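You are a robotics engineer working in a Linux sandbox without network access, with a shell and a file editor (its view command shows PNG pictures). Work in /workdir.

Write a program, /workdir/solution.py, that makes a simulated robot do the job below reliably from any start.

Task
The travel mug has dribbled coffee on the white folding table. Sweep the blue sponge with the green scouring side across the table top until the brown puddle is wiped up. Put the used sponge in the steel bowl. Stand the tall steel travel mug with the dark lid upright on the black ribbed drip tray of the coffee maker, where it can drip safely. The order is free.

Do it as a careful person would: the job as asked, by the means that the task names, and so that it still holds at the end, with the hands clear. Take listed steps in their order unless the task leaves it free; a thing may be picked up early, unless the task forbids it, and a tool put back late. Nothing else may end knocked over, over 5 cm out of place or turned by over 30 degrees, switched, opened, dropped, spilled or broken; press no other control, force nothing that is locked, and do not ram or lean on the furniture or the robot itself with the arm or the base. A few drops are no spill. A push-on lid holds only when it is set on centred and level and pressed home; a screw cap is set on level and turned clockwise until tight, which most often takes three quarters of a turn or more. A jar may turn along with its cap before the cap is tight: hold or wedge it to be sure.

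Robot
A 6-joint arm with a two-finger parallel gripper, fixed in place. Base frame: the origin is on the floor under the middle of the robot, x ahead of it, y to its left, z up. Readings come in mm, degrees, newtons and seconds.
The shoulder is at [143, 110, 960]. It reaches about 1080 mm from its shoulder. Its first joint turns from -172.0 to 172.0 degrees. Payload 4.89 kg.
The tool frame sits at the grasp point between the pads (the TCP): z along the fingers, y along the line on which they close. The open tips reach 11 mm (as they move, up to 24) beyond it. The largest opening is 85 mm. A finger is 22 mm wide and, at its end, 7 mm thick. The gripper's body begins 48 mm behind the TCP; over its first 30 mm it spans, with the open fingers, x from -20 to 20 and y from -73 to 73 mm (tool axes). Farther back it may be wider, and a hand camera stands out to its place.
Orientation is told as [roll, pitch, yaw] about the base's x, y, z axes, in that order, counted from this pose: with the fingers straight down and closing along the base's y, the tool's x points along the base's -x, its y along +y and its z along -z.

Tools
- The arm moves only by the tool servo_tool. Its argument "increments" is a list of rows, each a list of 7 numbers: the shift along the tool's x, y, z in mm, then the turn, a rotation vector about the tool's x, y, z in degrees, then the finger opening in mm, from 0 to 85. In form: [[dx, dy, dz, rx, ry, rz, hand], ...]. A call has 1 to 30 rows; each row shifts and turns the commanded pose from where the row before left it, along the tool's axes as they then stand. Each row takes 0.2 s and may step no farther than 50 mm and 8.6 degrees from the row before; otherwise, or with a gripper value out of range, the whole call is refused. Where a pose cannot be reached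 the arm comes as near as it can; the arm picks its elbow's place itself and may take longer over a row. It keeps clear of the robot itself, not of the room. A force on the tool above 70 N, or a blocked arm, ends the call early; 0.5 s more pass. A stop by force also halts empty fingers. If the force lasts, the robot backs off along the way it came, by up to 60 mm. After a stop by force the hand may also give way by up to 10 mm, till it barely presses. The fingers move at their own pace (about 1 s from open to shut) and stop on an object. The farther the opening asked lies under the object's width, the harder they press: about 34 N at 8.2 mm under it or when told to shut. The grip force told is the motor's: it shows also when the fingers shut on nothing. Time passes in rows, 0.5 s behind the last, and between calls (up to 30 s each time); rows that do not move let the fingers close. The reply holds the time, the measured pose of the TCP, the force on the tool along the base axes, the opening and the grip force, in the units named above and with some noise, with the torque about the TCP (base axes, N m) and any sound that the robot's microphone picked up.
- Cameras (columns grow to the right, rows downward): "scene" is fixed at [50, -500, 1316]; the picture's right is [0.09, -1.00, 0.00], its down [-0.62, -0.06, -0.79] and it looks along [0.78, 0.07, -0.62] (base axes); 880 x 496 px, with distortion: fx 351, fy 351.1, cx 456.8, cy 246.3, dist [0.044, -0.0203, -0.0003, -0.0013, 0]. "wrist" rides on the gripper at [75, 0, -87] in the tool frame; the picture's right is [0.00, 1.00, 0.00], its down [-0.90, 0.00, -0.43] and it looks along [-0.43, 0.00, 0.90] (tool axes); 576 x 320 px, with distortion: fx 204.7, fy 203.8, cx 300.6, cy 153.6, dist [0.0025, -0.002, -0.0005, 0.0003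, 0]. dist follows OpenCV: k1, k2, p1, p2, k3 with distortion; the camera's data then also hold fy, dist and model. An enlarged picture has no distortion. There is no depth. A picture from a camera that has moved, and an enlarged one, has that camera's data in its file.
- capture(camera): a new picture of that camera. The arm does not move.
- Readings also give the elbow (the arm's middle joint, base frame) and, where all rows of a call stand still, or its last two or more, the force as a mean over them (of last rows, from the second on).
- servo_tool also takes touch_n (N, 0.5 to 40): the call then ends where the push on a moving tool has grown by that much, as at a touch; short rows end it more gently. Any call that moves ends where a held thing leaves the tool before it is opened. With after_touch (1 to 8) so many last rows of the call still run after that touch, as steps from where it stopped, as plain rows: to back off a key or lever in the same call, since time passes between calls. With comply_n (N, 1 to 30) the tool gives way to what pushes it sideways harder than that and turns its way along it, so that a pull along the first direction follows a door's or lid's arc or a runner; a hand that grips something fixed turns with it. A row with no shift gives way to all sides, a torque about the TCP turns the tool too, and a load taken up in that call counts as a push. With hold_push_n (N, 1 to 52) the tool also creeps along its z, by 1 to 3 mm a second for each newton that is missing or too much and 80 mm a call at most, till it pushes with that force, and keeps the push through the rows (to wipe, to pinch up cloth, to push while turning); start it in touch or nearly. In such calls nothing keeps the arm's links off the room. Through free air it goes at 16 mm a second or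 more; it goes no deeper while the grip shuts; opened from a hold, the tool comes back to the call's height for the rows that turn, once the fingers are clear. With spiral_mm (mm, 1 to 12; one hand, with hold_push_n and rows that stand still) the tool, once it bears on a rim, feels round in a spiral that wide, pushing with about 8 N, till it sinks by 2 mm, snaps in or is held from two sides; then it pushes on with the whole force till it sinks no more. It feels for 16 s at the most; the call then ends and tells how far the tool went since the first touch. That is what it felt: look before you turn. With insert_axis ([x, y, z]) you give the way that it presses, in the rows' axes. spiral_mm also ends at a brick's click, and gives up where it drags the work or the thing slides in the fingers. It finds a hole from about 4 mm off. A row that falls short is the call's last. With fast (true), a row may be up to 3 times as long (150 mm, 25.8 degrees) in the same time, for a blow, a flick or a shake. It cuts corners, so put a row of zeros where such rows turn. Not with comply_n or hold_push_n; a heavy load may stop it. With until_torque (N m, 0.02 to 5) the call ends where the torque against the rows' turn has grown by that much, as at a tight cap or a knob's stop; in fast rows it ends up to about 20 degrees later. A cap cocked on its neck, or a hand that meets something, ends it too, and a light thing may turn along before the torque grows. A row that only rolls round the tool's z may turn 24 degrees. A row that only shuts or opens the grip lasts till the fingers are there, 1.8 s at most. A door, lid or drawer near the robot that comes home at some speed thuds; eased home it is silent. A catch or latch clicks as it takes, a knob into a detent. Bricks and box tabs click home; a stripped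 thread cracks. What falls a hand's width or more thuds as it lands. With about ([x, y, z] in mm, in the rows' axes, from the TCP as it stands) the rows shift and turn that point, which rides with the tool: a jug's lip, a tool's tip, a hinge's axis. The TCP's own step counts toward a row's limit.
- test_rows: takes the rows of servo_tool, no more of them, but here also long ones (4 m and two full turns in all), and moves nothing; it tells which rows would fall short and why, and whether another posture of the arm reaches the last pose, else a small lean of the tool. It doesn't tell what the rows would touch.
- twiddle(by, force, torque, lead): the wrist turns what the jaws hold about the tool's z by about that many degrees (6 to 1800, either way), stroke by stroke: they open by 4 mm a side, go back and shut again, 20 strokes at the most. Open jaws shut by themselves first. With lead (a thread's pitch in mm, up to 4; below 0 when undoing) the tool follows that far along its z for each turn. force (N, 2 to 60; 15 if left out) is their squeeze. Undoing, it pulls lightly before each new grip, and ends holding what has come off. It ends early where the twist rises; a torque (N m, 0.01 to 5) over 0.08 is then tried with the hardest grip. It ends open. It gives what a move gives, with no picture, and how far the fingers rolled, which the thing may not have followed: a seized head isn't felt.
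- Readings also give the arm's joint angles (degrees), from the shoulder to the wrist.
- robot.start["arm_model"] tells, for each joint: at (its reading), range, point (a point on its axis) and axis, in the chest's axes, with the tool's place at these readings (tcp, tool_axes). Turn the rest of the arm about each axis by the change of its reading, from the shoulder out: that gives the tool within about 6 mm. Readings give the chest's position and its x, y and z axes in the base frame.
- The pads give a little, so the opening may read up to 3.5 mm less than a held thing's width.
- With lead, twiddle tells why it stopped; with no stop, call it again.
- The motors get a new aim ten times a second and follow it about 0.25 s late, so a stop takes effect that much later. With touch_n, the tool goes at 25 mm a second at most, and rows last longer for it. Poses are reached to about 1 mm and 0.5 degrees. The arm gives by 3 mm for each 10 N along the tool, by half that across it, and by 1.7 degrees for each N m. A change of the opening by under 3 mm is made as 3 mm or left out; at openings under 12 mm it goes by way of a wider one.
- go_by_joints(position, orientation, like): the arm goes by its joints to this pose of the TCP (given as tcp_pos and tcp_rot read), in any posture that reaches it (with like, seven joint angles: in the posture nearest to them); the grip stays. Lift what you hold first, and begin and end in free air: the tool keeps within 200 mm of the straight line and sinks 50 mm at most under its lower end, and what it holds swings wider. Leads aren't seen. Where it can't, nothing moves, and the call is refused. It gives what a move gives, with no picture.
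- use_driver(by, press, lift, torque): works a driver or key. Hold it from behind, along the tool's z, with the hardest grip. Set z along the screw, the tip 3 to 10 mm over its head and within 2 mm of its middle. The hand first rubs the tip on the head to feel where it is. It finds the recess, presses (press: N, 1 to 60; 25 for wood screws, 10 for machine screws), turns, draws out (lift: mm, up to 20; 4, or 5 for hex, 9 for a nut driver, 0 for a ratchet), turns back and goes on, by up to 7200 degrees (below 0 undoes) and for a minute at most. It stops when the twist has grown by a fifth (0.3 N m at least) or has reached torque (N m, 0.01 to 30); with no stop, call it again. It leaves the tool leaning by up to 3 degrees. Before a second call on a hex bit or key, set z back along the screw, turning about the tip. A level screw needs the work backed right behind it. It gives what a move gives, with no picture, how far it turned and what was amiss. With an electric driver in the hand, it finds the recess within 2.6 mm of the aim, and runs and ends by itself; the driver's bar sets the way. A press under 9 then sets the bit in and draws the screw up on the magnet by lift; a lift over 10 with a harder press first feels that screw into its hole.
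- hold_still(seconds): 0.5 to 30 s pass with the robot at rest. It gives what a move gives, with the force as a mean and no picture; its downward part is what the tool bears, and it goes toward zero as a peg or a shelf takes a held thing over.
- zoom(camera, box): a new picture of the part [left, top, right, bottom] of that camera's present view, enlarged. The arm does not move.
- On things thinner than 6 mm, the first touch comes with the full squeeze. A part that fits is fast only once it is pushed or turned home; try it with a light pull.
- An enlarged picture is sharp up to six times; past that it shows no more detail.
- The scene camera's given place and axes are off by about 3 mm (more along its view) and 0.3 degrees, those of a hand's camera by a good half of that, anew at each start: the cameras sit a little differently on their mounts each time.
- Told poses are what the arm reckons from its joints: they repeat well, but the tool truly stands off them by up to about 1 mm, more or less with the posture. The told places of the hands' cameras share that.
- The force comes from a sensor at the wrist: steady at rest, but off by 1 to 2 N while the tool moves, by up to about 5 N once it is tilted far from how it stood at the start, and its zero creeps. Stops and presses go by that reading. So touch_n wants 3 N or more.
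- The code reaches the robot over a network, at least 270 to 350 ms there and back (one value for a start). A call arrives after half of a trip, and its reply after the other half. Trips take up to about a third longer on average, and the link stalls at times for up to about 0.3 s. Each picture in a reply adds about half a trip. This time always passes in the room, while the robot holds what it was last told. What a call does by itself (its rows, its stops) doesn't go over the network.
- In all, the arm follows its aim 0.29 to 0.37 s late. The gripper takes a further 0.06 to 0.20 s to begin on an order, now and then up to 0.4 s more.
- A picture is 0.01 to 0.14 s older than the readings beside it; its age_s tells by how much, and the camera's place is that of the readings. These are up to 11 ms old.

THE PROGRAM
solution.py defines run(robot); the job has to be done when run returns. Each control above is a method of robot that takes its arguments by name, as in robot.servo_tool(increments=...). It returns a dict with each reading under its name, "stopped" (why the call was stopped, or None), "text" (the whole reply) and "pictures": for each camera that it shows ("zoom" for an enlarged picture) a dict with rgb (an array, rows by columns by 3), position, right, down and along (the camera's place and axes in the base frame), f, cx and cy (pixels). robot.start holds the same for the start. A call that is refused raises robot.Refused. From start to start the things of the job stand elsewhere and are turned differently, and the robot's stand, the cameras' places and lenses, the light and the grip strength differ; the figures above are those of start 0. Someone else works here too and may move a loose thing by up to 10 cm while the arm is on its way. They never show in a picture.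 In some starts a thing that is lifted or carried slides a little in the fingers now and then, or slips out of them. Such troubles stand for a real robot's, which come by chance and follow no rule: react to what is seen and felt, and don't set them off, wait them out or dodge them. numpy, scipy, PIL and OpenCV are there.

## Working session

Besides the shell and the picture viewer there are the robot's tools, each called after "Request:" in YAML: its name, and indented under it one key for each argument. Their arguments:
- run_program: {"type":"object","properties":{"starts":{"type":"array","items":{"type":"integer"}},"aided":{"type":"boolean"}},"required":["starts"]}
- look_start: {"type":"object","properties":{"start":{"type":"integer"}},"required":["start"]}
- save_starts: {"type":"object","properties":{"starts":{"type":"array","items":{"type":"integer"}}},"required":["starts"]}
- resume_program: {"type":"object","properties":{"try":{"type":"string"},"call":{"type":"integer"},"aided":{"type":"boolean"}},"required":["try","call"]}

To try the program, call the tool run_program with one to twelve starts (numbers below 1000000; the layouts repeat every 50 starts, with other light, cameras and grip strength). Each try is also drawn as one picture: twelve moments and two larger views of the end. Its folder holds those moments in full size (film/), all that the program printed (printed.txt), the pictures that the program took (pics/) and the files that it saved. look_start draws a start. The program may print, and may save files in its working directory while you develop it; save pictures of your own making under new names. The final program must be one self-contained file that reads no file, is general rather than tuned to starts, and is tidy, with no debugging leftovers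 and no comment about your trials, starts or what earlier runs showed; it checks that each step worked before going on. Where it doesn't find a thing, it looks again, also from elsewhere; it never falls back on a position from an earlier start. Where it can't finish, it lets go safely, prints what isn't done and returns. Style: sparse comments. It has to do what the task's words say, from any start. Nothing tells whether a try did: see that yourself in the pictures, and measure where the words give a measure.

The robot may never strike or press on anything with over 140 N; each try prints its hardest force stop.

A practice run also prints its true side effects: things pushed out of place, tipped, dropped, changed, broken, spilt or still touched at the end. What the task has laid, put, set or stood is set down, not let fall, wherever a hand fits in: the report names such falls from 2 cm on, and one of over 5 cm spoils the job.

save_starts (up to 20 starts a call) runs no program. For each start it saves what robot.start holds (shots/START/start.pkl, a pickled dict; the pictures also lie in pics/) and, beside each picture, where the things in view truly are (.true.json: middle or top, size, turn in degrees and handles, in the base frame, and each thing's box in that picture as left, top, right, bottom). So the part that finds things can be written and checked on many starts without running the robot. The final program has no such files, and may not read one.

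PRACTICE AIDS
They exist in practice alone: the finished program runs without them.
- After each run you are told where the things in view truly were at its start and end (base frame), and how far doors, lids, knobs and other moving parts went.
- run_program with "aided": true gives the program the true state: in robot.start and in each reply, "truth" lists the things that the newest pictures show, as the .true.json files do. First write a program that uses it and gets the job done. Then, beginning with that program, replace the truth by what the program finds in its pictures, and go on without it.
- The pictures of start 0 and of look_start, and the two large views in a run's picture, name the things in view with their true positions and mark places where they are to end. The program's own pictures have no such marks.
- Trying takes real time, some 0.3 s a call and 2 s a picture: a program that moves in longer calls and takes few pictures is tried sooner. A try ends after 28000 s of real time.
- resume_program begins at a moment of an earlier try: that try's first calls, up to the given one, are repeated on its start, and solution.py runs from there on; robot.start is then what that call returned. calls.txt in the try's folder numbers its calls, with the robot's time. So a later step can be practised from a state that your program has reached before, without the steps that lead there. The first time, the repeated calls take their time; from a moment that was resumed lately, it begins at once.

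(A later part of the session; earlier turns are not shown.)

View /tmp/a.png

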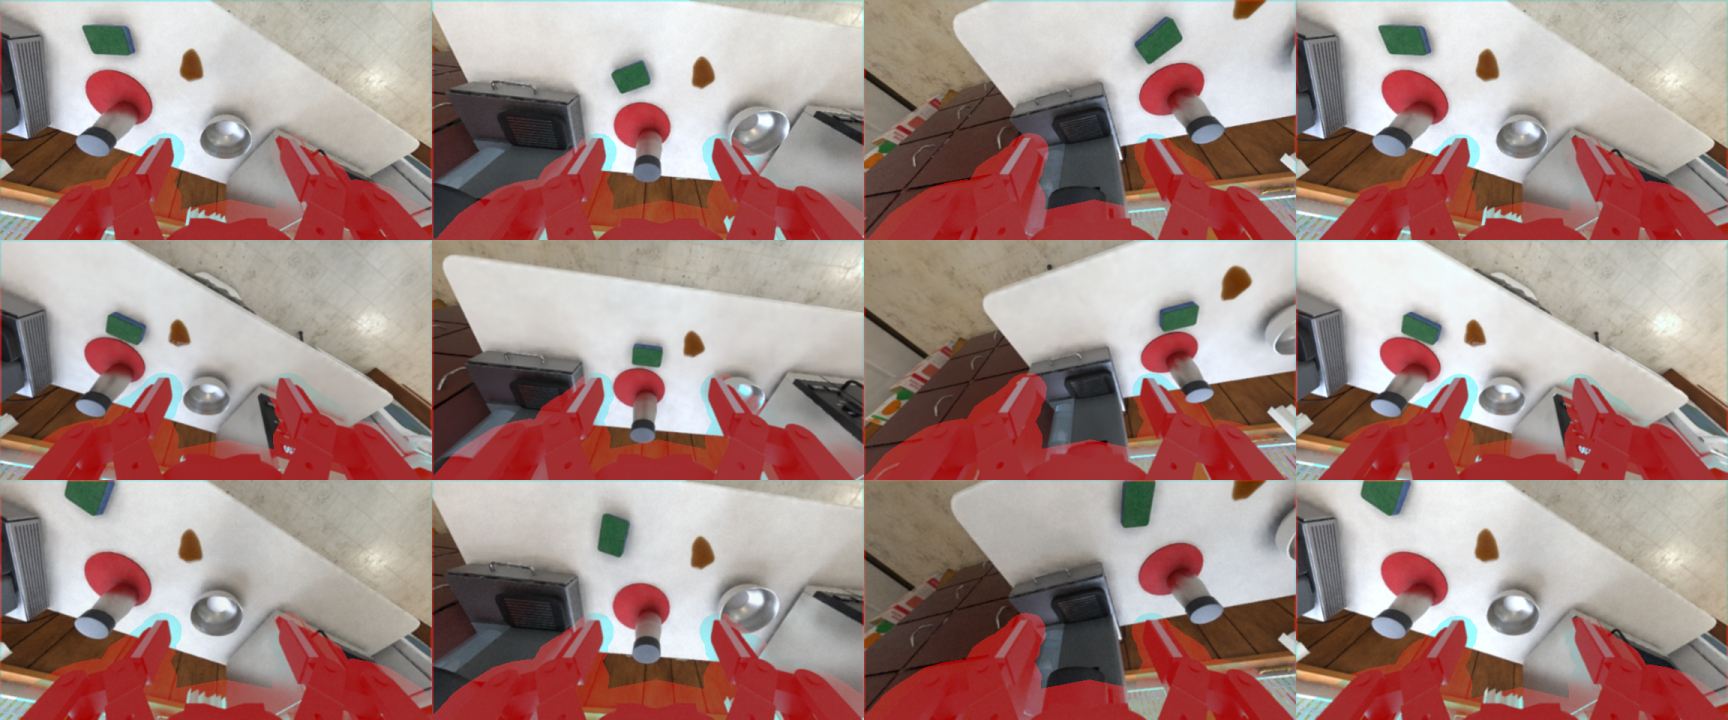

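```bash
cd /workdir; ls; wc -l src/*.py dev/*; cat src/a_view.py
```

```text
__pycache__
dev
pics
runs
shots
solution.py
src
start0
  174 src/a_view.py
  205 src/b_find.py
  143 src/c_hand.py
  423 src/d_job.py
   51 dev/base.py
    2 dev/brief.sh
    1 dev/build.sh
   23 dev/data.py
   61 dev/debug.py
   22 dev/ex1.py
   42 dev/ex2.py
   65 dev/ex3.py
   64 dev/ex4.py
   14 dev/fake.py
    1 dev/moved.sh
    1 dev/mug.sh
   23 dev/mv.py
   43 dev/mv2.py
   24 dev/probe.py
    9 dev/show.py
   19 dev/util.py
    9 dev/vs.py
 1419 total
"""Wipes up the coffee, puts the sponge in the bowl and stands the mug on the drip tray."""
from collections import namedtuple
from contextlib import suppress
from itertools import combinations, product

import cv2
import numpy as np
from scipy.optimize import minimize
from scipy.spatial.transform import Rotation

UP = np.array([0.0, 0.0, 1.0])
OPEN = 85.0
REACH = 1100
DOWN = np.diag([-1.0, 1.0, -1.0])

# Shapes of the things, in mm.
SPONGE_POSES = ((90, 60, 32), (90, 32, 60), (60, 32, 90))
BOWL_RADIUS, BOWL_HEIGHT = 83, 81
MUG_HEIGHT, MUG_RADIUS, LID_BASE, LID_RADIUS = 163, 42, 133, 38
MUG_FLANK = ((41.5, 50), (41.5, 70), (39, 88), (37, 103), (35, 118), (38, 137), (38, 146), (38, 155))
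TRAY_HEIGHT, RIB_PITCH, RIB_LENGTH, RIBS = 100, 10.1, 116, 10
# The coffee maker on its drawer stand: boxes from the tray's middle (ahead, left) and the table (up).
MACHINE = np.array([[(-100, -232, 0), (240, 112, 80)], [(-125, -115, 0), (-100, 5, 62)],
                    [(-60, -86, 0), (60, 86, 100)], [(58, -200, 0), (240, 90, 430)],
                    [(-62, -75, 295), (58, 75, 430)], [(-95, -75, 390), (58, 75, 430)]])

Sponge = namedtuple("Sponge", "foot heading size")
Tray = namedtuple("Tray", "centre heading")


# ---------------------------------------------------------------- geometry

def unit(v):
    return v / np.linalg.norm(v, axis=-1, keepdims=True)


def wrap(angle):
    return (angle + 180) % 360 - 180


def toward(heading):
    h = np.radians(heading)
    return np.stack([np.cos(h), np.sin(h), 0 * h], -1)


def bearing(v):
    return np.degrees(np.arctan2(v[..., 1], v[..., 0]))


def at_height(point, z):
    return np.array([point[0], point[1], z], float)


def apart(a, b):
    return float(np.linalg.norm((a - b)[:2]))


def square(middle, span, step):
    """A level grid of points around middle."""
    steps = np.arange(-span, span + step / 2, step)
    return middle + np.dstack([*np.meshgrid(steps, steps), np.zeros((len(steps), len(steps)))])


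def box_distance(beyond):
    """Distance to a box, from how far each point lies beyond its faces."""
    return np.linalg.norm(beyond.clip(0), axis=1) + beyond.max(1).clip(None, 0)


def aim(heading, dip, camera_ahead=False):
    """Tool axes for fingers that point along heading, dip degrees below the level."""
    c, s = np.cos(np.radians(dip)), np.sin(np.radians(dip))
    z = c * toward(heading) - s * UP
    x = (s * toward(heading) + c * UP) * (1 if camera_ahead else -1)
    return np.column_stack([x, np.cross(z, x), z])


def climb(score, start, step):
    """The nearby maximum of score and its value."""
    start = np.asarray(start, float)
    for scale in (1, -0.4):
        simplex = np.vstack([start, start + scale * np.diag(step)])
        best = minimize(lambda x: -score(x), start, method="Nelder-Mead",
                        options={"initial_simplex": simplex, "xatol": 0.05, "fatol": 1e-4})
        start = best.x
    return start, -best.fun


def hand_spheres(gap):
    """Spheres (x, y, z, radius in the tool frame) that cover the hand and its camera."""
    half, tip = gap / 2, np.interp(gap, (0, 50, 85), (24, 21, 11))
    finger = [(0, half + 4, tip - 7, 12), (0, half + 5, tip - 21, 13), (0, half + 7, tip - 35, 15),
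              (0, half + 2, tip - 52, 18), (0, half + 17, tip - 62, 19), (0, 0.5 * half + 30, -75, 22)]
    body = [(0, 0, -92, 40), (0, 0, -130, 42), (0, 0, -170, 44), (0, 0, -205, 46), (0, 0, -242, 55),
            (0, 0, -285, 50), (78, 0, -102, 30)]
    return np.array(finger + [(x, -y, z, r) for x, y, z, r in finger] + body)


# ---------------------------------------------------------------- pictures

def sample(image, uv):
    uv = np.clip(uv, -99, 9999).astype(np.float32)
    grid = uv.reshape(-1, uv.shape[-2], 2)
    values = cv2.remap(image, grid, None, cv2.INTER_CUBIC)
    return values.reshape(uv.shape[:-1] + image.shape[2:])


class View:
    """A picture of the wrist camera, without distortion and with the hand masked out."""

    def __init__(self, picture, tcp, tool, gap, mount, balance):
        self.tcp, self.tool, self.mount = tcp, tool, mount
        self.axes = np.array([picture[k] for k in ("right", "down", "along")], float)
        self.focal = np.array([picture["f"], picture.get("fy", picture["f"])])
        self.middle = np.array([picture["cx"], picture["cy"]])
        rgb = np.asarray(picture["rgb"], np.float32)
        if picture.get("dist") is not None:
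            lens = np.diag([*self.focal, 1.0])
            lens[:2, 2] = self.middle
            maps = cv2.initUndistortRectifyMap(lens, np.array(picture["dist"], float), None, lens,
                                               rgb.shape[1::-1], cv2.CV_32FC1)
            rgb = cv2.remap(rgb, *maps, cv2.INTER_CUBIC, borderMode=cv2.BORDER_REPLICATE)
        if balance is None:
            low = rgb.min(2)
            white = np.median(rgb[low >= np.percentile(low, 70)], 0)
            balance = white.mean() / white
        self.balance = balance
        self.rgb = cv2.GaussianBlur(rgb * balance, (0, 0), 0.7)
        dx, dy = (cv2.Sobel(self.rgb, -1, *d, scale=1 / 8) for d in ((1, 0), (0, 1)))
        tensor = np.dstack([(dx * dx).mean(2), (dx * dy).mean(2), (dy * dy).mean(2)])
        ridge = cv2.blur(cv2.dilate(np.sqrt(tensor[..., 0] + tensor[..., 2]), np.ones((7, 7))), (3, 3))
        self.sharp = tensor / (ridge[..., None] + 2) ** 2
        self.wide = cv2.GaussianBlur(self.sharp, (0, 0), 2)
        red, green, blue = np.moveaxis(self.rgb + 2, 2, 0)
        self.grey = self.rgb.mean(2)
        self.chroma = np.ptp(self.rgb, axis=2) / (self.rgb.max(2) + 15)
        self.green = (green > 1.4 * red) & (green > 1.2 * blue)
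        self.spongy = np.clip((np.maximum(green, blue) - red) / (0.75 * red.clip(30, 50)), 0, 1)
        self.brown = (red > 1.12 * green) & (green > 1.2 * blue)
        self.white = (self.chroma < 0.16) & (self.grey > 0.5 * np.percentile(self.grey, 85))
        self.free = np.zeros(self.grey.shape, np.float32)
        self.free[2:-2, 2:-2] = 1
        for *centre, radius in hand_spheres(gap)[:13]:
            ball = centre + 1.2 * radius * unit(np.mgrid[-2:3, -2:3, -2:3].reshape(3, -1).T + 0.01)
            outline = cv2.convexHull(self.project(tcp + ball @ tool.T).clip(-4000, 4000).astype(np.int32))
            cv2.fillConvexPoly(self.free, outline, 0)
        self.clear = self.free * (1 - cv2.dilate(np.uint8(self.green), np.ones((9, 9))))

    @property
    def eye(self):
        return self.tcp + self.tool @ self.mount

    def project(self, points):
        q = (points - self.eye) @ self.axes.T
        return q[..., :2] / np.maximum(q[..., 2:], 1e-3) * self.focal + self.middle

    def rays(self, uv):
        xy = (np.asarray(uv, float) - self.middle) / self.focal
        return unit(xy @ self.axes[:2] + self.axes[2])

    def cast(self, uv, z):
        rays = self.rays(uv)
        return self.eye + rays * (z - self.eye[2]) / np.minimum(rays[..., 2:], -1e-3)

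    def read(self, image, points):
        return sample(np.asarray(image, np.float32), self.project(points))

    def edges(self, points, along, wide=False):
        """From -1 to 1: how well the picture shows edges at these points that run this way."""
        uv = self.project(points)
        tx, ty = np.moveaxis(unit(self.project(points + along) - uv + 1e-9), -1, 0)
        xx, xy, yy = np.moveaxis(sample(self.wide if wide else self.sharp, uv), -1, 0)
        across = np.sqrt(np.maximum(xx * ty * ty - 2 * xy * tx * ty + yy * tx * tx, 0))
        with_it = np.sqrt(np.maximum(xx * tx * tx + 2 * xy * tx * ty + yy * ty * ty, 0))
        return across - with_it
```

```bash
cd /workdir; cat src/b_find.py
```

```text
# ---------------------------------------------------------------- finding things

def camera_shift(views):
    """How far the camera sits off its mount in these views, judged by the open fingertips."""
    lines = [((11, 44, 11), (11, 48, 11)), ((8, 42.6, 11), (-4, 42.6, 11)), ((11, 49.4, 9), (11, 49.4, 1)),
             ((-10.2, 42.6, 2), (-10.2, 42.6, -22)), ((11, 46.5, -25.8), (11, 48.5, -25.8))]
    ends = np.array(lines + [[(x, -y, z) for x, y, z in line] for line in lines])
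    points = np.linspace(ends[:, 0], ends[:, 1], 6)
    along = unit(ends[:, 1] - ends[:, 0])

    def score(shift):
        fits = [v.edges(v.tcp + (points - shift) @ v.tool.T, along @ v.tool.T).mean() for v in views]
        return np.mean(fits) - 0.001 * shift @ shift

    grid = 1.3 * np.mgrid[-3:4, -3:4, -3:4].reshape(3, -1).T
    shift, fit = climb(score, max(grid, key=score), [0.5] * 3)
    return shift if fit > 0.25 else np.zeros(3)


def patches(view, mask, least):
    """Each patch of the mask: its pixels, the share of white around it, and whether all of it shows."""
    count, labels, stats, _ = cv2.connectedComponentsWithStats(np.uint8(mask * view.free > 0))
    for i in 1 + np.flatnonzero(stats[1:, cv2.CC_STAT_AREA] >= least):
        patch = np.uint8(labels == i)
        close, inner, outer = (cv2.dilate(patch, np.ones((k, k))) > 0 for k in (3, 9, 15))
        ring = outer & ~inner & (view.free > 0)
        if ring.any():
            yield np.argwhere(patch)[:, ::-1], view.white[ring].mean(), view.free[close].all()


def footprint(view, pixels, z):
    """Middle and area of what these pixels cover at height z."""
    points = view.cast(pixels, z)
    areas = ((points - view.eye) @ view.axes[2]) ** 3 / (view.eye[2] - z) / view.focal.prod()
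    return areas @ points / areas.sum(), areas.sum()


def find_puddle(views):
    """Points of the puddle. Two views of it give their height, which is the table's."""
    seen = [(view, pixels) for view in views for pixels, white, whole in patches(view, view.brown, 40)
            if white > 0.6 and whole]
    best, best_score = None, 0
    for (a, in_a), (b, in_b) in combinations(seen, 2):
        baseline = np.linalg.norm(a.eye - b.eye)
        if baseline < 100:
            continue
        low, high = ((footprint(a, in_a, z)[0] - footprint(b, in_b, z)[0])[:2] for z in (0, 500))
        z = 500 * low @ (low - high) / np.sum((low - high) ** 2)
        (at_a, area_a), (at_b, area_b) = footprint(a, in_a, z), footprint(b, in_b, z)
        agree = 450 < z < 950 and apart(at_a, at_b) < 8 and 0.7 < area_a / area_b < 1.4
        if agree and np.hypot(*at_a[:2]) < REACH and area_a * baseline > best_score:
            best, best_score = np.vstack([a.cast(in_a, z), b.cast(in_b, z)]), area_a * baseline
    return best


def find_stains(view, puddle):
    """Points of brown on the table where the puddle was."""
    stains = [np.zeros((0, 3))]
    for pixels, white, _ in patches(view, view.brown, 3):
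        points = view.cast(pixels, puddle[0, 2])
        if white > 0.4 and np.linalg.norm(puddle - points.mean(0), axis=1).min() < 45:
            stains.append(points)
    return np.vstack(stains)


def sponge_corners(foot, heading, size):
    signs = np.mgrid[-1:2:2, -1:2:2, -1:2:2].reshape(3, -1).T
    size = np.array(size)
    rounded = np.vstack([signs * (size / 2 - 5 * (size == side)) for side in SPONGE_POSES[0][:2]])
    return foot + size[2] / 2 * UP + rounded @ np.array([toward(heading), toward(heading + 90), UP])


def find_sponge(view, table):
    """The sponge, if all of it shows on the table."""
    best, best_fit = None, 0.72
    for pixels, white, whole in patches(view, view.spongy > 0.8, 80):
        middle, sides, turn = cv2.minAreaRect(view.cast(pixels, table + 25)[:, :2].astype(np.float32))
        if not whole or white < 0.15 or min(sides) < 25 or max(sides) > 200 or np.hypot(*middle) > REACH:
            continue
        patch = np.zeros(view.grey.shape, np.uint8)
        patch[pixels[:, 1], pixels[:, 0]] = 1
        share = view.spongy * cv2.dilate(patch, np.ones((7, 7)))
        running = np.cumsum(2 * share - 1, 1, dtype=np.float32) / share.sum()

        def overlap(pose, size):
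            corners = view.project(sponge_corners(at_height(pose, table), pose[2], size))
            hull = cv2.convexHull(corners.astype(np.float32))[:, 0].clip(2, np.array(patch.shape[::-1]) - 3)
            edge = np.linspace(hull, np.roll(hull, -1, 0), 17)
            return np.sum(sample(running, (edge[1:] + edge[:-1]) / 2 - (0.5, 0)) * np.diff(edge[..., 1], axis=0))

        for size, doubt in zip(SPONGE_POSES, (0, 0.04, 0.04)):
            for heading in (turn, turn + 90):
                pose, fit = climb(lambda p: overlap(p, size), (*middle, heading), (8, 8, 15))
                if fit - doubt > best_fit:
                    best, best_fit = Sponge(at_height(pose, table), pose[2], size), fit - doubt
    return best


def bowl_outline(view, feet):
    """Points of the rim, its way there, and how much colour speaks against bare steel."""
    angles = np.arange(0, 360, 9.0)
    rim = feet + BOWL_RADIUS * toward(angles) + BOWL_HEIGHT * UP
    inside = feet + 0.85 * BOWL_RADIUS * toward(angles[::4]) + BOWL_HEIGHT * UP
    coloured = np.clip(4 * view.read(view.chroma, inside) - 1, 0, 1) * view.read(view.clear, inside)
    return rim, toward(angles + 90), coloured.mean(-1)


def mug_outline(view, feet):
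    """Points of the lid's edges and the flanks, their way, and how light the lid would be."""
    to_eye = view.eye - feet
    front = bearing(to_eye)
    flank = np.degrees(np.arccos(np.clip(LID_RADIUS / np.linalg.norm(to_eye[..., :2], axis=-1), 0, 1)))
    points, along = [], []
    for z, angles in ((MUG_HEIGHT, np.arange(0, 360, 18.0)), (LID_BASE, np.arange(-60, 61, 15.0))):
        points.append(feet + LID_RADIUS * toward(front + angles) + z * UP)
        along.append(toward(front + angles + 90))
    radius, z = np.array(MUG_FLANK).T[..., None]
    for side in (front - flank, front + flank):
        points.append(feet + radius * toward(side) + z * UP)
        along.append(np.broadcast_to(UP, points[-1].shape))
    band = feet + LID_RADIUS * toward(front + np.array([-35, 0, 35])) + (LID_BASE + 14) * UP
    light = np.clip(view.read(view.grey, band) / 50 - 1.7, 0, 1).mean(-1)
    return np.concatenate(points, -2), np.concatenate(along, -2), light


def outline_fit(views, outline, feet, wide=False):
    """How well the views show the outline of a thing that stands at each of these feet."""
    total, seen = 0, 0.3
    for view in views:
        points, along, misfit = outline(view, np.reshape(feet, (-1, 1, 3)))
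        clear = view.read(view.clear, points).clip(0, 1)
        total += ((view.edges(points, along, wide) - 0.5 * misfit[:, None]) * clear).mean(-1)
        seen += clear.mean(-1)
    return total / seen


def find_standing(views, outline, around, span, least):
    """The foot of the thing with this outline within span of around, if it fits at least so well."""
    distance = min(np.linalg.norm(view.eye - around - 100 * UP) for view in views)
    grid = square(around, span, np.clip(distance / 50, 2, 7))
    fits = np.array([outline_fit(views, outline, row, True) for row in grid], np.float32)
    peaks = np.argwhere(fits == cv2.dilate(fits, np.ones((5, 5))))
    best = None
    for peak in sorted(map(tuple, peaks), key=lambda p: -fits[p])[:4]:
        foot = grid[peak]
        for wide in (True, False):
            foot, fit = climb(lambda f: outline_fit(views, outline, f, wide)[0] - 4e-4 * (f[2] - around[2]) ** 2,
                              foot, (3, 3, 3))
        if fit > least and np.abs(foot - around).max() < span + 10:
            best, least = foot, fit
    return best


def find_mug_level(view, foot, leeway):
    """The height of the mug's foot, within leeway of this one, by the dark lid's lower edge."""
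    shifts = np.arange(-leeway, leeway, 0.5)
    arc = LID_RADIUS * toward(bearing(view.eye - foot) + np.arange(-40, 41, 4))
    edge = foot + arc + (LID_BASE + shifts)[:, None, None] * UP
    reach = np.linalg.norm(view.eye - edge.mean((0, 1))) / 50 * UP
    steel, lid = (np.log(view.read(view.grey, edge + d).clip(0) + 10) for d in (-reach, reach))
    contrast = np.median((steel - lid) * (view.read(view.free, edge + reach) > 0.99), 1)
    return foot[2] + shifts[contrast.argmax()] if contrast.max() > 0.15 else None


def rib_fit(view, centre, heading):
    """How well the view shows the tray's ribs, and no more ribs beyond them."""
    rows = (np.arange(-1, RIBS + 1) - (RIBS - 1) / 2) * RIB_PITCH
    columns = np.array([-1.2, -1.06, *np.linspace(-0.94, 0.94, 9), 1.06, 1.2]) * RIB_LENGTH / 2
    ahead = toward(heading)
    points = centre + rows[:, None, None] * ahead + columns[:, None] * toward(heading + 90)
    on_ribs = np.zeros(points.shape[:2], bool)
    on_ribs[1:-1, 2:-2] = True
    rib, before, behind = (np.log(view.read(view.grey, points + k * RIB_PITCH * ahead).clip(0) + 10)
                           for k in (0, -0.5, 0.5))
    contrast = np.minimum(rib - before, rib - behind)
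    contrast = np.tanh(contrast / (np.abs(contrast[on_ribs]).mean() + 0.02)) * view.read(view.clear, points)
    return (contrast[on_ribs].sum() - 0.5 * contrast[~on_ribs].clip(0).sum()) / on_ribs.sum()


def find_tray(view, table):
    """The drip tray, by its ribs."""
    z = table + TRAY_HEIGHT
    grid = square(view.cast(np.array(view.grey.shape[::-1]) / 2, z), 400, 2)
    grey = view.read(view.grey, grid).clip(0)
    level = np.log(grey + 10)
    usable = cv2.erode(view.read(view.clear, grid), np.ones((7, 7))) * (cv2.blur(grey, (9, 9)) < 130)
    ripple = np.tanh(8 * (level - cv2.GaussianBlur(level, (0, 0), 2))) * usable
    peaks = []
    for heading in range(0, 180, 10):
        phase = 2 * np.pi / RIB_PITCH * grid @ toward(heading)
        power = np.hypot(*(cv2.blur(ripple * wave(phase), (15, 15)) for wave in (np.cos, np.sin)))
        power = cv2.GaussianBlur(power, (0, 0), 14)
        peaks.append((power.max(), heading, grid.reshape(-1, 3)[power.argmax()]))
    _, heading, centre = max(peaks)
    heading += 180 * (toward(heading) @ centre < 0)

    def score(x):
        return rib_fit(view, np.array(x[:3]), x[3]) - 2e-4 * (x[2] - z) ** 2

    trials = [(*centre + a * toward(heading) + b * toward(heading + 90), heading + turn)
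              for a in range(-22, 23, 2) for b in range(-21, 22, 7) for turn in range(-6, 7, 3)]
    best, fit = climb(score, max(trials, key=score), (2, 2, 2, 1))
    return Tray(best[:3], wrap(best[3])) if fit > 0.45 else None
```

```bash
cd /workdir; cat src/c_hand.py; cat dev/fake.py dev/debug.py dev/build.sh
```

```text
# ---------------------------------------------------------------- moving

class Trouble(Exception):
    """A step did not go as it should."""


class NoWay(Trouble):
    """The arm cannot get there; it has not moved."""


class NotFound(Trouble):
    """A thing does not show from any of the lookouts."""


class Arm:
    """The arm's kinematics, to tell which poses it reaches."""

    def __init__(self, start):
        model, chest = start["arm_model"], np.array(start["chest position"], float)
        self.at, self.range, self.axes = (np.array(model[k], float) for k in ("at", "range", "axis"))
        self.points, self.tcp = model["point"] + chest, model["tcp"] + chest
        self.tool = np.array(model["tool_axes"], float).T

    def solve(self, pos, rot, angles):
        """Joint angles for this pose in the posture of these angles, or None."""
        angles, posture = np.array(angles, float), np.sign(angles[5])
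        for _ in range(60):
            turn, shift, points, axes = np.eye(3), np.zeros(3), [], []
            for point, axis, angle in zip(self.points, self.axes, np.radians(angles - self.at)):
                points.append(turn @ point + shift)
                axes.append(turn @ axis)
                turn = turn @ cv2.Rodrigues(axis * angle)[0]
                shift = points[-1] - turn @ point
            tcp = turn @ self.tcp + shift
            error = np.r_[pos - tcp, 300 * Rotation.from_matrix(rot @ (turn @ self.tool).T).as_rotvec()]
            if np.linalg.norm(error) < 0.3:
                joints = np.r_[angles[:6], wrap(angles[6])]
                margin = np.minimum(joints - self.range[:, 0], self.range[:, 1] - joints) - (4, 4, -9, 14, 4, 4, 4)
                return angles if margin.min() > 0 and posture * angles[5] > 12 else None
            jacobian = np.vstack([np.cross(axes, tcp - np.array(points)).T, 300 * np.array(axes).T])
            step = jacobian.T @ np.linalg.solve(jacobian @ jacobian.T + 100 * np.eye(6), error)
            angles += np.degrees(step * min(1, 0.3 / np.abs(step).max()))
        return None


class Hand:
    """The gripper with its camera. A pose is (position, axes) of the tool."""

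    def __init__(self, robot):
        self.robot, self.arm = robot, Arm(robot.start)
        self.grip, self.balance = OPEN, None
        self.note(robot.start)
        self.pose = self.pos, self.rot
        self.mount = self.rot.T @ (robot.start["pictures"]["wrist"]["position"] - self.pos)

    def note(self, reply):
        self.pos = np.array(reply["tcp_pos"], float)
        self.rot = Rotation.from_euler("xyz", reply["tcp_rot"], degrees=True).as_matrix() @ DOWN
        self.angles = np.array(reply["joint angles"], float)
        self.force = np.array(reply["wrist_force"], float)
        self.gap, self.squeeze = reply["finger_gap"], reply["gripper_force"]
        return reply

    @property
    def flipped(self):
        return self.angles[5] < 0

    def look(self, box=None):
        self.note(self.robot.hold_still(seconds=0.5))
        if box is None:
            picture = self.robot.capture(camera="wrist")["pictures"]["wrist"]
        else:
            picture = self.robot.zoom(camera="wrist", box=box)["pictures"]["zoom"]
        view = View(picture, self.pos, self.rot, self.gap, self.mount, self.balance)
        self.pose, self.balance = (self.pos, self.rot), view.balance
        return view

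    def steps(self, poses, stride):
        """Small steps from here through these poses, or None where the arm cannot follow."""
        (pos, rot), angles, steps = self.pose, self.angles, []
        for goal, turned in poses:
            swing = Rotation.align_vectors([turned[:, 2]], [rot[:, 2]])[0]
            twist = Rotation.from_matrix((swing.as_matrix() @ rot).T @ turned).as_rotvec(degrees=True)[2]
            angles = self.arm.solve(goal, turned, angles + np.r_[np.zeros(6), twist])
            if angles is None:
                return None
            # Roll the way round that keeps the last joint off its stop.
            twist += wrap(angles[6]) - angles[6]
            angles[6] = wrap(angles[6])
            count = max(np.linalg.norm(goal - pos) / stride, np.hypot(np.degrees(swing.magnitude()), twist) / 8)
            for t in np.linspace(0, 1, int(count) + 2)[1:]:
                roll = Rotation.from_euler("z", t * twist, degrees=True).as_matrix()
                steps.append((pos + t * (goal - pos), cv2.Rodrigues(t * swing.as_rotvec())[0] @ rot @ roll))
            pos, rot = goal, turned
        return steps

    def rows(self, steps):
        return [[*map(float, a.T @ (q - p)), *map(float, Rotation.from_matrix(a.T @ b).as_rotvec(degrees=True)),
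                 float(self.grip)] for (p, a), (q, b) in zip([self.pose] + steps, steps)]

    def reaches(self, steps):
        """Whether the robot lets the arm follow these steps."""
        some = steps[::-1 - len(steps) // 30][::-1]
        return "would fall short" not in self.robot.test_rows(increments=self.rows(some))

    def move(self, *poses, stride=40, rest=1, touch=None):
        """Goes through these poses. With touch (N) it stops at a touch and tells whether there was one."""
        steps = self.steps(poses, stride)
        if steps is None:
            raise NoWay("a pose is out of reach")
        steps += [steps[-1] if steps else self.pose] * rest
        rows = self.rows(steps)
        for i in range(0, len(rows), 30):
            options = {"touch_n": touch} if touch else {}
            stopped = self.note(self.robot.servo_tool(increments=rows[i:i + 30], **options))["stopped"]
            if stopped:
                self.pose = self.pos, self.rot
                if touch and "force" in stopped:
                    return True
                raise Trouble(stopped)
        self.pose = steps[-1]
        if np.linalg.norm(self.pos - self.pose[0]) > 10 or np.abs(self.rot - self.pose[1]).max() > 0.07:
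            self.pose = self.pos, self.rot
            raise Trouble("the arm fell short of a pose")
        return False

    def shift_by(self, shift, **how):
        return self.move((self.pose[0] + shift, self.pose[1]), **how)

        self.grip = opening
        self.move(rest=4)

    def change_posture(self, pos, rot, flipped):
        like = [bearing(pos) - 12, 0, 0, 105, *((20, -90) if flipped else (100, 90)), 0]
        angles = self.arm.solve(pos, rot, like)
        rpy = Rotation.from_matrix(rot @ DOWN).as_euler("xyz", degrees=True)
        self.note(self.robot.go_by_joints(position=pos.tolist(), orientation=rpy.tolist(), like=angles.tolist()))
        self.pose = self.pos, self.rot
        if self.flipped != flipped:
            raise Trouble("the wrist did not turn over")

_lr=Job.look_round
def _look_round(s):
    _lr(s); rng=np.random.default_rng(int(abs(s.sponge.foot[0]*10)))
    d=lambda: 95*toward(rng.uniform(0,360))
    s.sponge=s.sponge._replace(foot=s.sponge.foot+d(),heading=s.sponge.heading+rng.uniform(-40,40)); s.bowl=s.bowl+d(); s.mug=s.mug+d()
    _log('FAKED',s.sponge.foot,s.bowl,s.mug)
Job.look_round=_look_round
_wp=Job.wipe
def _wipe(s):
    _wp(s)
    for i in range(2):
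        s.stains=s.puddle; s.sweep(); s.inspect()
Job.wipe=_wipe


# ======== dev logging
import pickle as _pk, time as _tm, traceback as _tb
_LOG=open('log.txt','w'); _S={'n':0,'T':{},'last':{}}
import warnings; warnings.simplefilter('ignore')
np.set_printoptions(precision=1,suppress=True,linewidth=200)
def _log(*a): print(*a,file=_LOG,flush=True)
def _r(x):
    if isinstance(x,np.ndarray): return x if x.size<5 else ('pts',len(x),x.mean(0) if len(x) else '')
    if isinstance(x,tuple): return [_r(y) for y in x]
    if isinstance(x,float): return round(float(x),2)
    return x
_note=Hand.note
def _n(s,r):
    _note(s,r); _S['r']=r; return _tr(s,r)
def _tr(s,r):
    for t in r.get('truth') or []:
        _S['T'][t['name']]=t
        if t['name'] in('sponge','steel bowl','travel mug','travel mug lid'):
            c=np.array(t['centre']); l=_S['last'].get(t['name'])
            if l is None or np.linalg.norm(c-l)>1.5: _log('      ##',t['name'],c,'rel',s.rot.T@(c-s.pos),t.get('tilt',''))
            _S['last'][t['name']]=c
    return r
Hand.note=_n
_look=Hand.look
def _l(s,box=None):
    rb=s.robot
    class P:
        def capture(_,**k): _S['p']=rb.capture(**k); return _S['p']
        def hold_still(_,**k): return rb.hold_still(**k)
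        def zoom(_,**k): _S['p']=rb.zoom(**k); return _S['p']
    s.robot=P(); p0=s.pos; v=_look(s,box); s.robot=rb; r=_tr(s,_S['p']); tag=_tb.extract_stack()[-2].name+('Z' if box else '')
    _pk.dump((r['pictures']['zoom' if box else 'wrist'],dict(_S['T']),s.pos,Rotation.from_matrix(s.rot@DOWN).as_euler('xyz',degrees=True),s.gap,s.mount,1),open(f"v_{_S['n']:02d}_{tag}.pkl",'wb'))
    _log('  look',_S['n'],tag,_S['r'].get('mean force'),s.gap); _S['n']+=1; return v
Hand.look=_l
_move=Hand.move
def _m(s,*p,**k):
    who='/'.join(f.name for f in _tb.extract_stack()[-3:-1]); e=''; res=None
    try: res=_move(s,*p,**k); return res
    except Trouble as t: e='TROUBLE '+str(t); raise
    finally: _log('  move',who,len(p),s.pos,'err',s.pos-p[-1][0] if p else '','q',np.round(s.angles).astype(int),'F',s.force,'gap',s.gap,s.squeeze,'t',_S['r']['time_s'],'TOUCH' if res else '',e)
Hand.move=_m
_climb=climb
def climb(*a):
    r=_climb(*a); _S.setdefault('fits',[]).append(round(float(r[1]),2)); return r
def _wrap(name):
    f=globals()[name]
    def g(*a):
        _S['fits']=[]; t=_tm.process_time(); r=f(*a); fits=_S['fits'][1::2] if name=='find_standing' else sorted(_S['fits'])[::-1][:3]
        _log('   ',name,a[1].__name__ if name=='find_standing' else '',_r(r),fits,round(_tm.process_time()-t,1),'s'); return r
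    globals()[name]=g
for _k in('camera_shift','find_puddle','find_stains','find_sponge','find_standing','find_tray','find_mug_level'): _wrap(_k)
_rm=Job.roomiest
def _ro(s,o,enough=25,**k):
    r=_rm(s,o,enough,**k); _log('    roomiest',_tb.extract_stack()[-2].name,round(min(s.room(*p,**k) for p in r),1),'z',np.round(100*r[-1][1][:,2]),'x',round(float(bearing(r[-1][1][:,0])))); return r
Job.roomiest=_ro
_print=print
def print(*a,**k):
    _print(*a,**k)
    if 'file' not in k: _print('>>>',*a,file=_LOG,flush=True)
cd /workdir; if [ "$1" = final ]; then cat src/[a-d]_*.py > solution.py; else cat src/[a-d]_*.py dev/debug.py "$@" > solution.py; fi; python -m py_compile solution.py && wc -l solution.py
```

```bash
cd /workdir; cat src/d_job.py
```

```text
# ---------------------------------------------------------------- the job

# Headings from the robot, and dips of the fingers, to look round from.
LOOKOUTS = ((-16, 82), (-38, 86), (-62, 74), (-78, 72), (-48, 62), (-26, 62), (2, 74), (-56, 88))
ZOOMS = ([144, 70, 432, 230], [0, 70, 288, 230], [288, 70, 576, 230])
CARRIED = {None: [], "sponge": [(x, 0, 20, 27) for x in (-22, 0, 22)], "mug": [(x, 0, 0, 43) for x in (70, 25, -20)]}
# The mug nearly fills the open fingers. They enter at its neck and go down to the straight belly,
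# where it neither squeezes out nor hangs by its push-on lid. They dip to keep the wrist off the table.
NECK, BELLY, MUG_DIP = 119, 55, 5


class Job:
    def __init__(self, robot):
        self.hand = Hand(robot)
        self.table = self.puddle = self.sponge = self.bowl = self.mug = self.tray = None
        self.held = self.rest = None
        self.troubled = False

    # -- keeping clear

    def room(self, pos, rot, gap=None, ignore=None):
        """The least distance from the hand, with what it holds, to the things that stand about."""
        spheres = np.vstack([hand_spheres(gap or self.hand.grip), *CARRIED[self.held]])
        centres, gaps = pos + spheres[:, :3] @ rot.T, [np.full(len(spheres), 999.0)]
        for name, radius, height in (("bowl", BOWL_RADIUS + 2, BOWL_HEIGHT), ("mug", MUG_RADIUS, MUG_HEIGHT)):
            foot = getattr(self, name)
            if foot is not None and name not in (ignore, self.held):
                out, up = np.linalg.norm((centres - foot)[:, :2], axis=1), centres[:, 2] - foot[2] - height
                gaps.append(box_distance(np.c_[out - radius, up]))
                if name == "bowl":
                    gaps[-1] = np.maximum(gaps[-1], np.hypot(out, up) - radius - 6)
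        if self.tray is not None:
            axes = np.array([toward(self.tray.heading), toward(self.tray.heading + 90), UP])
            local = (centres - at_height(self.tray.centre, self.table)) @ axes.T
            gaps += [box_distance(np.maximum(low - local, local - high)) for low, high in MACHINE]
        return (np.min(gaps, 0) - spheres[:, 3]).min()

    def roomiest(self, options, enough=25, **how):
        """Of these (drawback, poses) options, the poses that are in reach and leave the most room."""
        def merit(option):
            return min(enough, *(self.room(*pose, **how) for pose in option[1])) - option[0]

        for _, poses in sorted(options, key=merit, reverse=True):
            if self.hand.steps(poses, 1000):
                return poses
        raise NoWay("no way to reach it")

    def travel(self, pos, rot):
        """Goes to a pose, backward or upward round what is in the way."""
        start, turned = self.hand.pose
        wanted = min(20, self.room(start, turned) - 1, self.room(pos, rot) - 1)
        back = -toward(bearing(start + pos))
        routes = [[(pos, rot)]]
        for up, away in sorted(product((0, 60, 130, 220), (0, 70, 140, 220)), key=lambda d: 2 * d[0] + d[1])[1:]:
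            first, last = (start + up * UP + away * back, turned), (pos + up * UP + away * back, rot)
            routes += [[*via, (pos, rot)] for via in ([first], [last], [first, last])]
        for route in routes:
            steps = self.hand.steps(route, 15)
            if steps and all(self.room(*step) >= wanted for step in steps) and self.hand.reaches(steps):
                return self.hand.move(*route, stride={None: 40, "sponge": 30, "mug": 20}[self.held])
        raise NoWay("no clear way")

    def posture(self, flipped):
        """Turns the wrist over: flipped, it holds the fingers level with the camera above them."""
        if self.hand.flipped != flipped:
            poses = {False: (530 * toward(-40) + 1090 * UP, aim(-45, 90)),
                     True: (620 * toward(-40) + 1070 * UP, aim(-42, 10, True))}
            self.travel(*poses[not flipped])
            self.hand.change_posture(*poses[flipped], flipped)

    # -- looking round

    def survey(self, *wanted):
        """Looks from one place after another till it knows where the wanted things are."""
        hand, views = self.hand, []
        for heading, dip in LOOKOUTS:
            if all(getattr(self, name) is not None for name in wanted):
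                return
            rot = aim(heading, dip - 48, True) if hand.flipped else aim(heading, dip)
            try:
                self.travel(550 * toward(heading) + 1090 * UP, rot)
            except NoWay:
                continue
            views.append(hand.look())
            if self.table is None and (len(views) < 3 or not self.measure_table(views)):
                continue
            for view in reversed(views):
                if self.sponge is None and "sponge" in wanted:
                    self.sponge = find_sponge(view, self.table)
            middle = at_height(700 * toward(-35), self.table)
            for name, outline in (("bowl", bowl_outline), ("mug", mug_outline)):
                if getattr(self, name) is None and name in wanted:
                    setattr(self, name, find_standing(views[-3:], outline, middle, 550, 0.33))
            for box in ZOOMS:
                if self.tray is None and "tray" in wanted:
                    self.tray = find_tray(hand.look(box), self.table)
        missing = [name for name in wanted if getattr(self, name) is None]
        if missing:
            raise NotFound("not found: " + ", ".join(missing))

    def measure_table(self, views):
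        self.hand.mount = self.hand.mount + camera_shift(views)
        for view in views:
            view.mount = self.hand.mount
        self.puddle = find_puddle(views)
        if self.puddle is not None:
            self.table = self.puddle[0, 2] - 1.5
        return self.table is not None

    def look_round(self):
        self.survey("table", "sponge", "bowl", "mug", "tray")

    # -- holding

    def still_held(self):
        return self.hand.gap > self.hand.grip + 0.3 and self.hand.squeeze > 1.5

    def check_held(self):
        if not self.still_held():
            raise Trouble(f"the {self.held} is not in the fingers")

    def let_go(self):
        """Opens the fingers and draws them out from among the things."""
        hand, was_held, self.held = self.hand, self.held, None
        hand.set_grip(OPEN)
        if self.table is not None and hand.pos[2] < self.table + 260:
            if was_held == "mug":
                hand.shift_by(34 * UP - 12 * hand.rot[:, 2], stride=6, rest=0)
            for distance in (100, 60):
                with suppress(NoWay):
                    return hand.shift_by(-distance * hand.rot[:, 2], stride=15)

    def put_down(self):
        """Lowers what is held onto its place of rest, or else straight down, and lets go."""
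        hand = self.hand
        if self.rest:
            self.travel(at_height(self.rest[0], hand.pos[2]), self.rest[1])
        lowest = self.table + (BELLY - 10 if self.held == "mug" else 26)
        hand.shift_by((lowest - hand.pos[2]) * UP, stride=3, touch=3)
        if self.held == "mug":
            self.mug = at_height(hand.pos, self.table)
        self.let_go()

    def recover(self, keep=None):
        """After trouble: frees the hand, unless it still holds the thing to keep."""
        self.hand.move(rest=2)
        if not self.held:
            self.let_go()
        elif not self.still_held():
            setattr(self, self.held, None)
            self.let_go()
        elif self.held != keep:
            self.put_down()

    # -- the sponge

    def sponge_grasp(self, opening):
        foot, heading, size = self.sponge
        grasp = foot + max(33, size[2] - 15) * UP
        options = []
        for side, lean, slide in product((0, 180), (0, -8, 8, -15, 15), (0, -12, 12)):
            rot = aim(heading + side, 90) @ Rotation.from_euler("x", lean, degrees=True).as_matrix()
            pos = grasp + slide * rot[:, 0]
            drawback = 0.4 * abs(lean) + 0.3 * abs(slide) + 2 * (toward(heading + side) @ foot < 0)
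            options.append((drawback, [(pos - d * rot[:, 2], rot) for d in (70, 35, 0)]))
        return self.roomiest(options, 12, gap=opening)[::2]

    def take_sponge(self):
        hand = self.hand
        self.posture(False)
        for _ in range(5):
            self.survey("sponge")
            expected = self.sponge
            hover, _ = self.sponge_grasp(expected.size[1] + 16)
            self.travel(*hover)
            self.sponge = find_sponge(hand.look(), self.table)
            if (self.sponge and apart(self.sponge.foot, expected.foot) < 12
                    and abs(wrap(2 * (self.sponge.heading - expected.heading))) < 24):
                break
        else:
            raise Trouble("the sponge does not keep its place")
        width = self.sponge.size[1]
        hover, grasp = self.sponge_grasp(width + 16)
        hand.grip = width + 16
        self.travel(*hover)
        if hand.move(grasp, stride=5, touch=5):
            raise Trouble("a finger met something on the way down to the sponge")
        hand.set_grip(0.7 * width)
        self.held, self.rest = "sponge", grasp
        hand.move(hover, stride=15)
        self.check_held()

    def inspect(self):
        """Looks down on the puddle's place for stains, and for where the bowl stands now."""
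        middle = self.puddle.mean(0)
        options = []
        for heading in range(0, 360, 15):
            rot = aim(heading, 90, True)
            drawback = 10 * abs(rot[:, 0] @ unit(self.bowl - middle)) - rot[:, 0] @ self.hand.rot[:, 0]
            options.append((drawback, [(middle - 68 * rot[:, 0] + 240 * UP, rot)]))
        self.travel(*self.roomiest(options)[0])
        view = self.hand.look()
        bowl = find_standing([view], bowl_outline, at_height(self.bowl, self.table), 120, 0.3)
        self.bowl = self.bowl if bowl is None else bowl
        return find_stains(self.hand.look([140, 0, 460, 178]), self.puddle)

    def sweep(self, points):
        """Sweeps the sponge to and fro across these points, broadside on."""
        hand, options = self.hand, []
        z = self.rest[0][2]
        for heading in range(0, 360, 15):
            rot = aim(heading, 90, True)
            x, y = (points @ rot[:, :2]).T
            spread = max(8, np.ptp(x) / 2 - 20)
            lanes = (x.min() + x.max()) / 2 + np.linspace(-spread, spread, 2 + int(spread // 12))
            ends = [y.min() - 25, y.max() + 25]
            corners = [(lane, end) for i, lane in enumerate([*lanes, lanes.mean()]) for end in ends[::(-1) ** i]]
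            drawback = -2 * rot[:, 0] @ hand.rot[:, 0]
            path = [c for a, b in zip(corners, corners[1:]) for c in np.linspace(a, b, 3)[:2]] + corners[-1:]
            options.append((drawback, [(at_height(rot[:, :2] @ c, z), rot) for c in path]))
        path = self.roomiest(options, 35)
        start, rot = path[0]
        self.travel(start + 35 * UP, rot)
        hand.move((start - 7 * UP, rot), stride=3, touch=4)
        self.check_held()
        pressed = max(hand.pos[2] - 6, z - 7)
        hand.move(*[(at_height(pos, pressed), rot) for pos, _ in path], stride=20)
        hand.shift_by(50 * UP, stride=20)
        self.check_held()

    def wipe(self):
        """Sweeps till no brown shows, and twice at least, for a film too faint to show."""
        self.survey("table", "bowl")
        if not self.held:
            self.take_sponge()
        for sweeps in range(6):
            stains = self.inspect()
            if sweeps >= 2 and not len(stains):
                return
            self.sweep(np.vstack([self.puddle, stains]))
        raise Trouble("stains remain")

    def bowl_approach(self):
        """Poses short of the bowl, over it and in it; a far bowl needs the fingers slanted."""
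        rim, options = self.bowl + BOWL_HEIGHT * UP, []
        for dip, turn in product(range(85, 44, -5), (-30, -45, 15, 30)):
            heading = bearing(rim) + turn
            rot = aim(heading, dip, True)
            short = rim - 95 * toward(heading) + 110 * UP
            poses = [(short, rot)] + [(rim + d * rot[:, 2], rot) for d in (-70, 10, 50)]
            options.append((0.5 * (85 - dip) + 0.1 * abs(turn + 30), poses))
        return self.roomiest(options, ignore="bowl")

    def bowl_stays(self):
        expected = self.bowl
        self.bowl = find_standing([self.hand.look()], bowl_outline, at_height(expected, self.table), 120, 0.24)
        return self.bowl is not None and apart(self.bowl, expected) < 15

    def stow_sponge(self):
        hand = self.hand
        self.survey("table", "bowl")
        if not self.held:
            self.travel(*self.bowl_approach()[0])
            if self.sponge_in_bowl():
                return
            self.take_sponge()
        for _ in range(6):
            self.survey("bowl")
            self.travel(*self.bowl_approach()[0])
            if self.bowl_stays():
                self.travel(*self.bowl_approach()[1])
                if self.bowl_stays():
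                    break
        else:
            raise Trouble("the bowl does not keep its place")
        short, over, inside, bottom = self.bowl_approach()
        self.check_held()
        hand.move(over, inside, stride=15)
        hand.move(bottom, stride=3, touch=3)
        hand.set_grip(OPEN)
        self.held = self.sponge = None
        hand.move(over, short, stride=20)
        if not self.sponge_in_bowl():
            raise Trouble("the sponge does not show in the bowl")

    def sponge_in_bowl(self):
        view = self.hand.look()
        bowl = find_standing([view], bowl_outline, at_height(self.bowl, self.table), 120, 0.24)
        self.bowl = self.bowl if bowl is None else bowl
        for pixels, _, _ in patches(view, view.spongy > 0.8, 80):
            middle, area = footprint(view, pixels, self.table + 45)
            if apart(middle, self.bowl) < 55 and 1500 < area < 12000:
                return True
        return False

    # -- the mug

    def near_tray(self, ahead, left, z):
        return at_height(self.tray.centre + ahead * toward(self.tray.heading) + left * toward(self.tray.heading + 90), z)

    def sight_tray(self):
        for left, turn in ((70, -10), (130, -25), (20, 0)):
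            self.survey("tray")
            try:
                self.travel(self.near_tray(-160, left, self.table + 230), aim(self.tray.heading + turn, 25, True))
            except NoWay:
                continue
            self.tray = find_tray(self.hand.look([100, 10, 500, 232]), self.table)
            if self.tray:
                return
        raise Trouble("the drip tray does not show from close by")

    def mug_approach(self):
        """Poses to see the mug from, in front of it, and round its neck."""
        neck, options = self.mug + NECK * UP, []
        for turn in range(-60, 61, 10):
            heading = self.tray.heading + turn
            rot = aim(heading, MUG_DIP, True)
            above = (neck - 150 * toward(heading) + 110 * UP, aim(heading, 25, True))
            poses = [(neck - d * toward(heading), rot) for d in (80, 40, 0)]
            options.append((0.3 * abs(turn), [above, *poses, (self.mug + BELLY * UP, rot)]))
        above, front, _, neck, _ = self.roomiest(options, 15, ignore="mug")
        return above, front, neck

    def mug_stays(self, leeway):
        """Looks for the mug again; at its expected place a poorer fit will do, as it may lean."""
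        expected, views = self.mug, [self.hand.look()]
        self.mug = find_standing(views, mug_outline, expected, 120, 0.3)
        if self.mug is None:
            self.mug = find_standing(views, mug_outline, expected, 12, 0.21)
        return self.mug is not None and apart(self.mug, expected) < leeway

    def take_mug(self):
        hand = self.hand
        for _ in range(6):
            self.survey("mug")
            self.travel(*self.mug_approach()[0])
            if self.mug_stays(25):
                self.travel(*self.mug_approach()[1])
                if self.mug_stays(10):
                    break
        else:
            raise Trouble("the mug does not keep its place")
        _, front, neck = self.mug_approach()
        if hand.move(front, neck, stride=5, touch=5) or not self.mug_stays(6):
            raise Trouble("the mug is not between the fingers")
        hand.move(*[(self.mug + z * UP, neck[1]) for z in (NECK, BELLY)], stride=4, touch=4)
        unloaded = hand.force[2]
        hand.set_grip(55)
        self.held, self.rest = "mug", None
        hand.shift_by(24 * UP, stride=6)
        self.check_held()
        if hand.force[2] > unloaded - 1.2:
            raise Trouble("the mug did not come up")

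    def mug_hang(self, leeway):
        """How far the mug's foot hangs under the tool; it may have slid down by leeway."""
        view = self.hand.look()
        self.check_held()
        level = find_mug_level(view, view.tcp - (BELLY + 15) * UP, 30)
        if level is None or view.tcp[2] - level > BELLY + leeway:
            raise Trouble("the mug has slid in the fingers")
        return view.tcp[2] - level

    def stand_mug(self):
        hand = self.hand
        self.survey("table")
        self.posture(True)
        self.sight_tray()
        self.take_mug()
        rot, top = aim(self.tray.heading, MUG_DIP, True), self.tray.centre[2]
        beside = self.near_tray(-125, 175, hand.pos[2])
        self.travel(beside, rot)
        z = top + self.mug_hang(14) + 20
        self.rest = beside, rot
        hand.move((at_height(beside, z), rot), (self.near_tray(-95, 100, z), rot), stride=20)
        z = top + self.mug_hang(25) + 20
        before, over = (self.near_tray(-95, 100, z), rot), (self.near_tray(-4, 0, z), rot)
        if hand.move(before, over, stride=5, touch=6):
            hand.move(before, stride=10)
            raise Trouble("the mug met something on the way in")
        if not hand.move((at_height(over[0], top + BELLY - 10), rot), stride=2, touch=4):
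            hand.move(over, before, stride=10)
            raise Trouble("the mug did not come to rest on the tray")
        self.mug = at_height(hand.pos, top)
        self.let_go()
        if find_mug_level(hand.look(), self.mug, 10) is None:
            self.mug = None
            raise Trouble("the mug does not show upright on the tray")

    # -- the whole

    def persist(self, step, keep=None, patience=8):
        """Tries a step till it works. Between tries the hand is freed of all but the thing to keep."""
        while patience > 0:
            try:
                if self.troubled:
                    self.recover(keep)
                self.troubled = False
                step()
                return True
            except (Trouble, self.hand.robot.Refused) as trouble:
                print("Trouble:", trouble)
                self.troubled = True
                patience -= 3 if isinstance(trouble, NotFound) else 1
        return False

    def stand_clear(self):
        pos, rot = self.hand.pose
        self.travel(at_height(0.2 * pos + 440 * toward(-45), max(pos[2], 1050)), rot)


def run(robot):
    job = Job(robot)
    job.persist(job.look_round, patience=3)
    steps = ((job.wipe, "sponge", "the puddle is not wiped up"),
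             (job.stow_sponge, "sponge", "the sponge is not in the bowl"),
             (job.stand_mug, None, "the mug is not on the drip tray"),
             (job.stand_clear, None, "the hand is not clear"))
    undone = [text for step, keep, text in steps if not job.persist(step, keep)]
    print("Not done: " + "; ".join(undone) if undone else "Done.")
```

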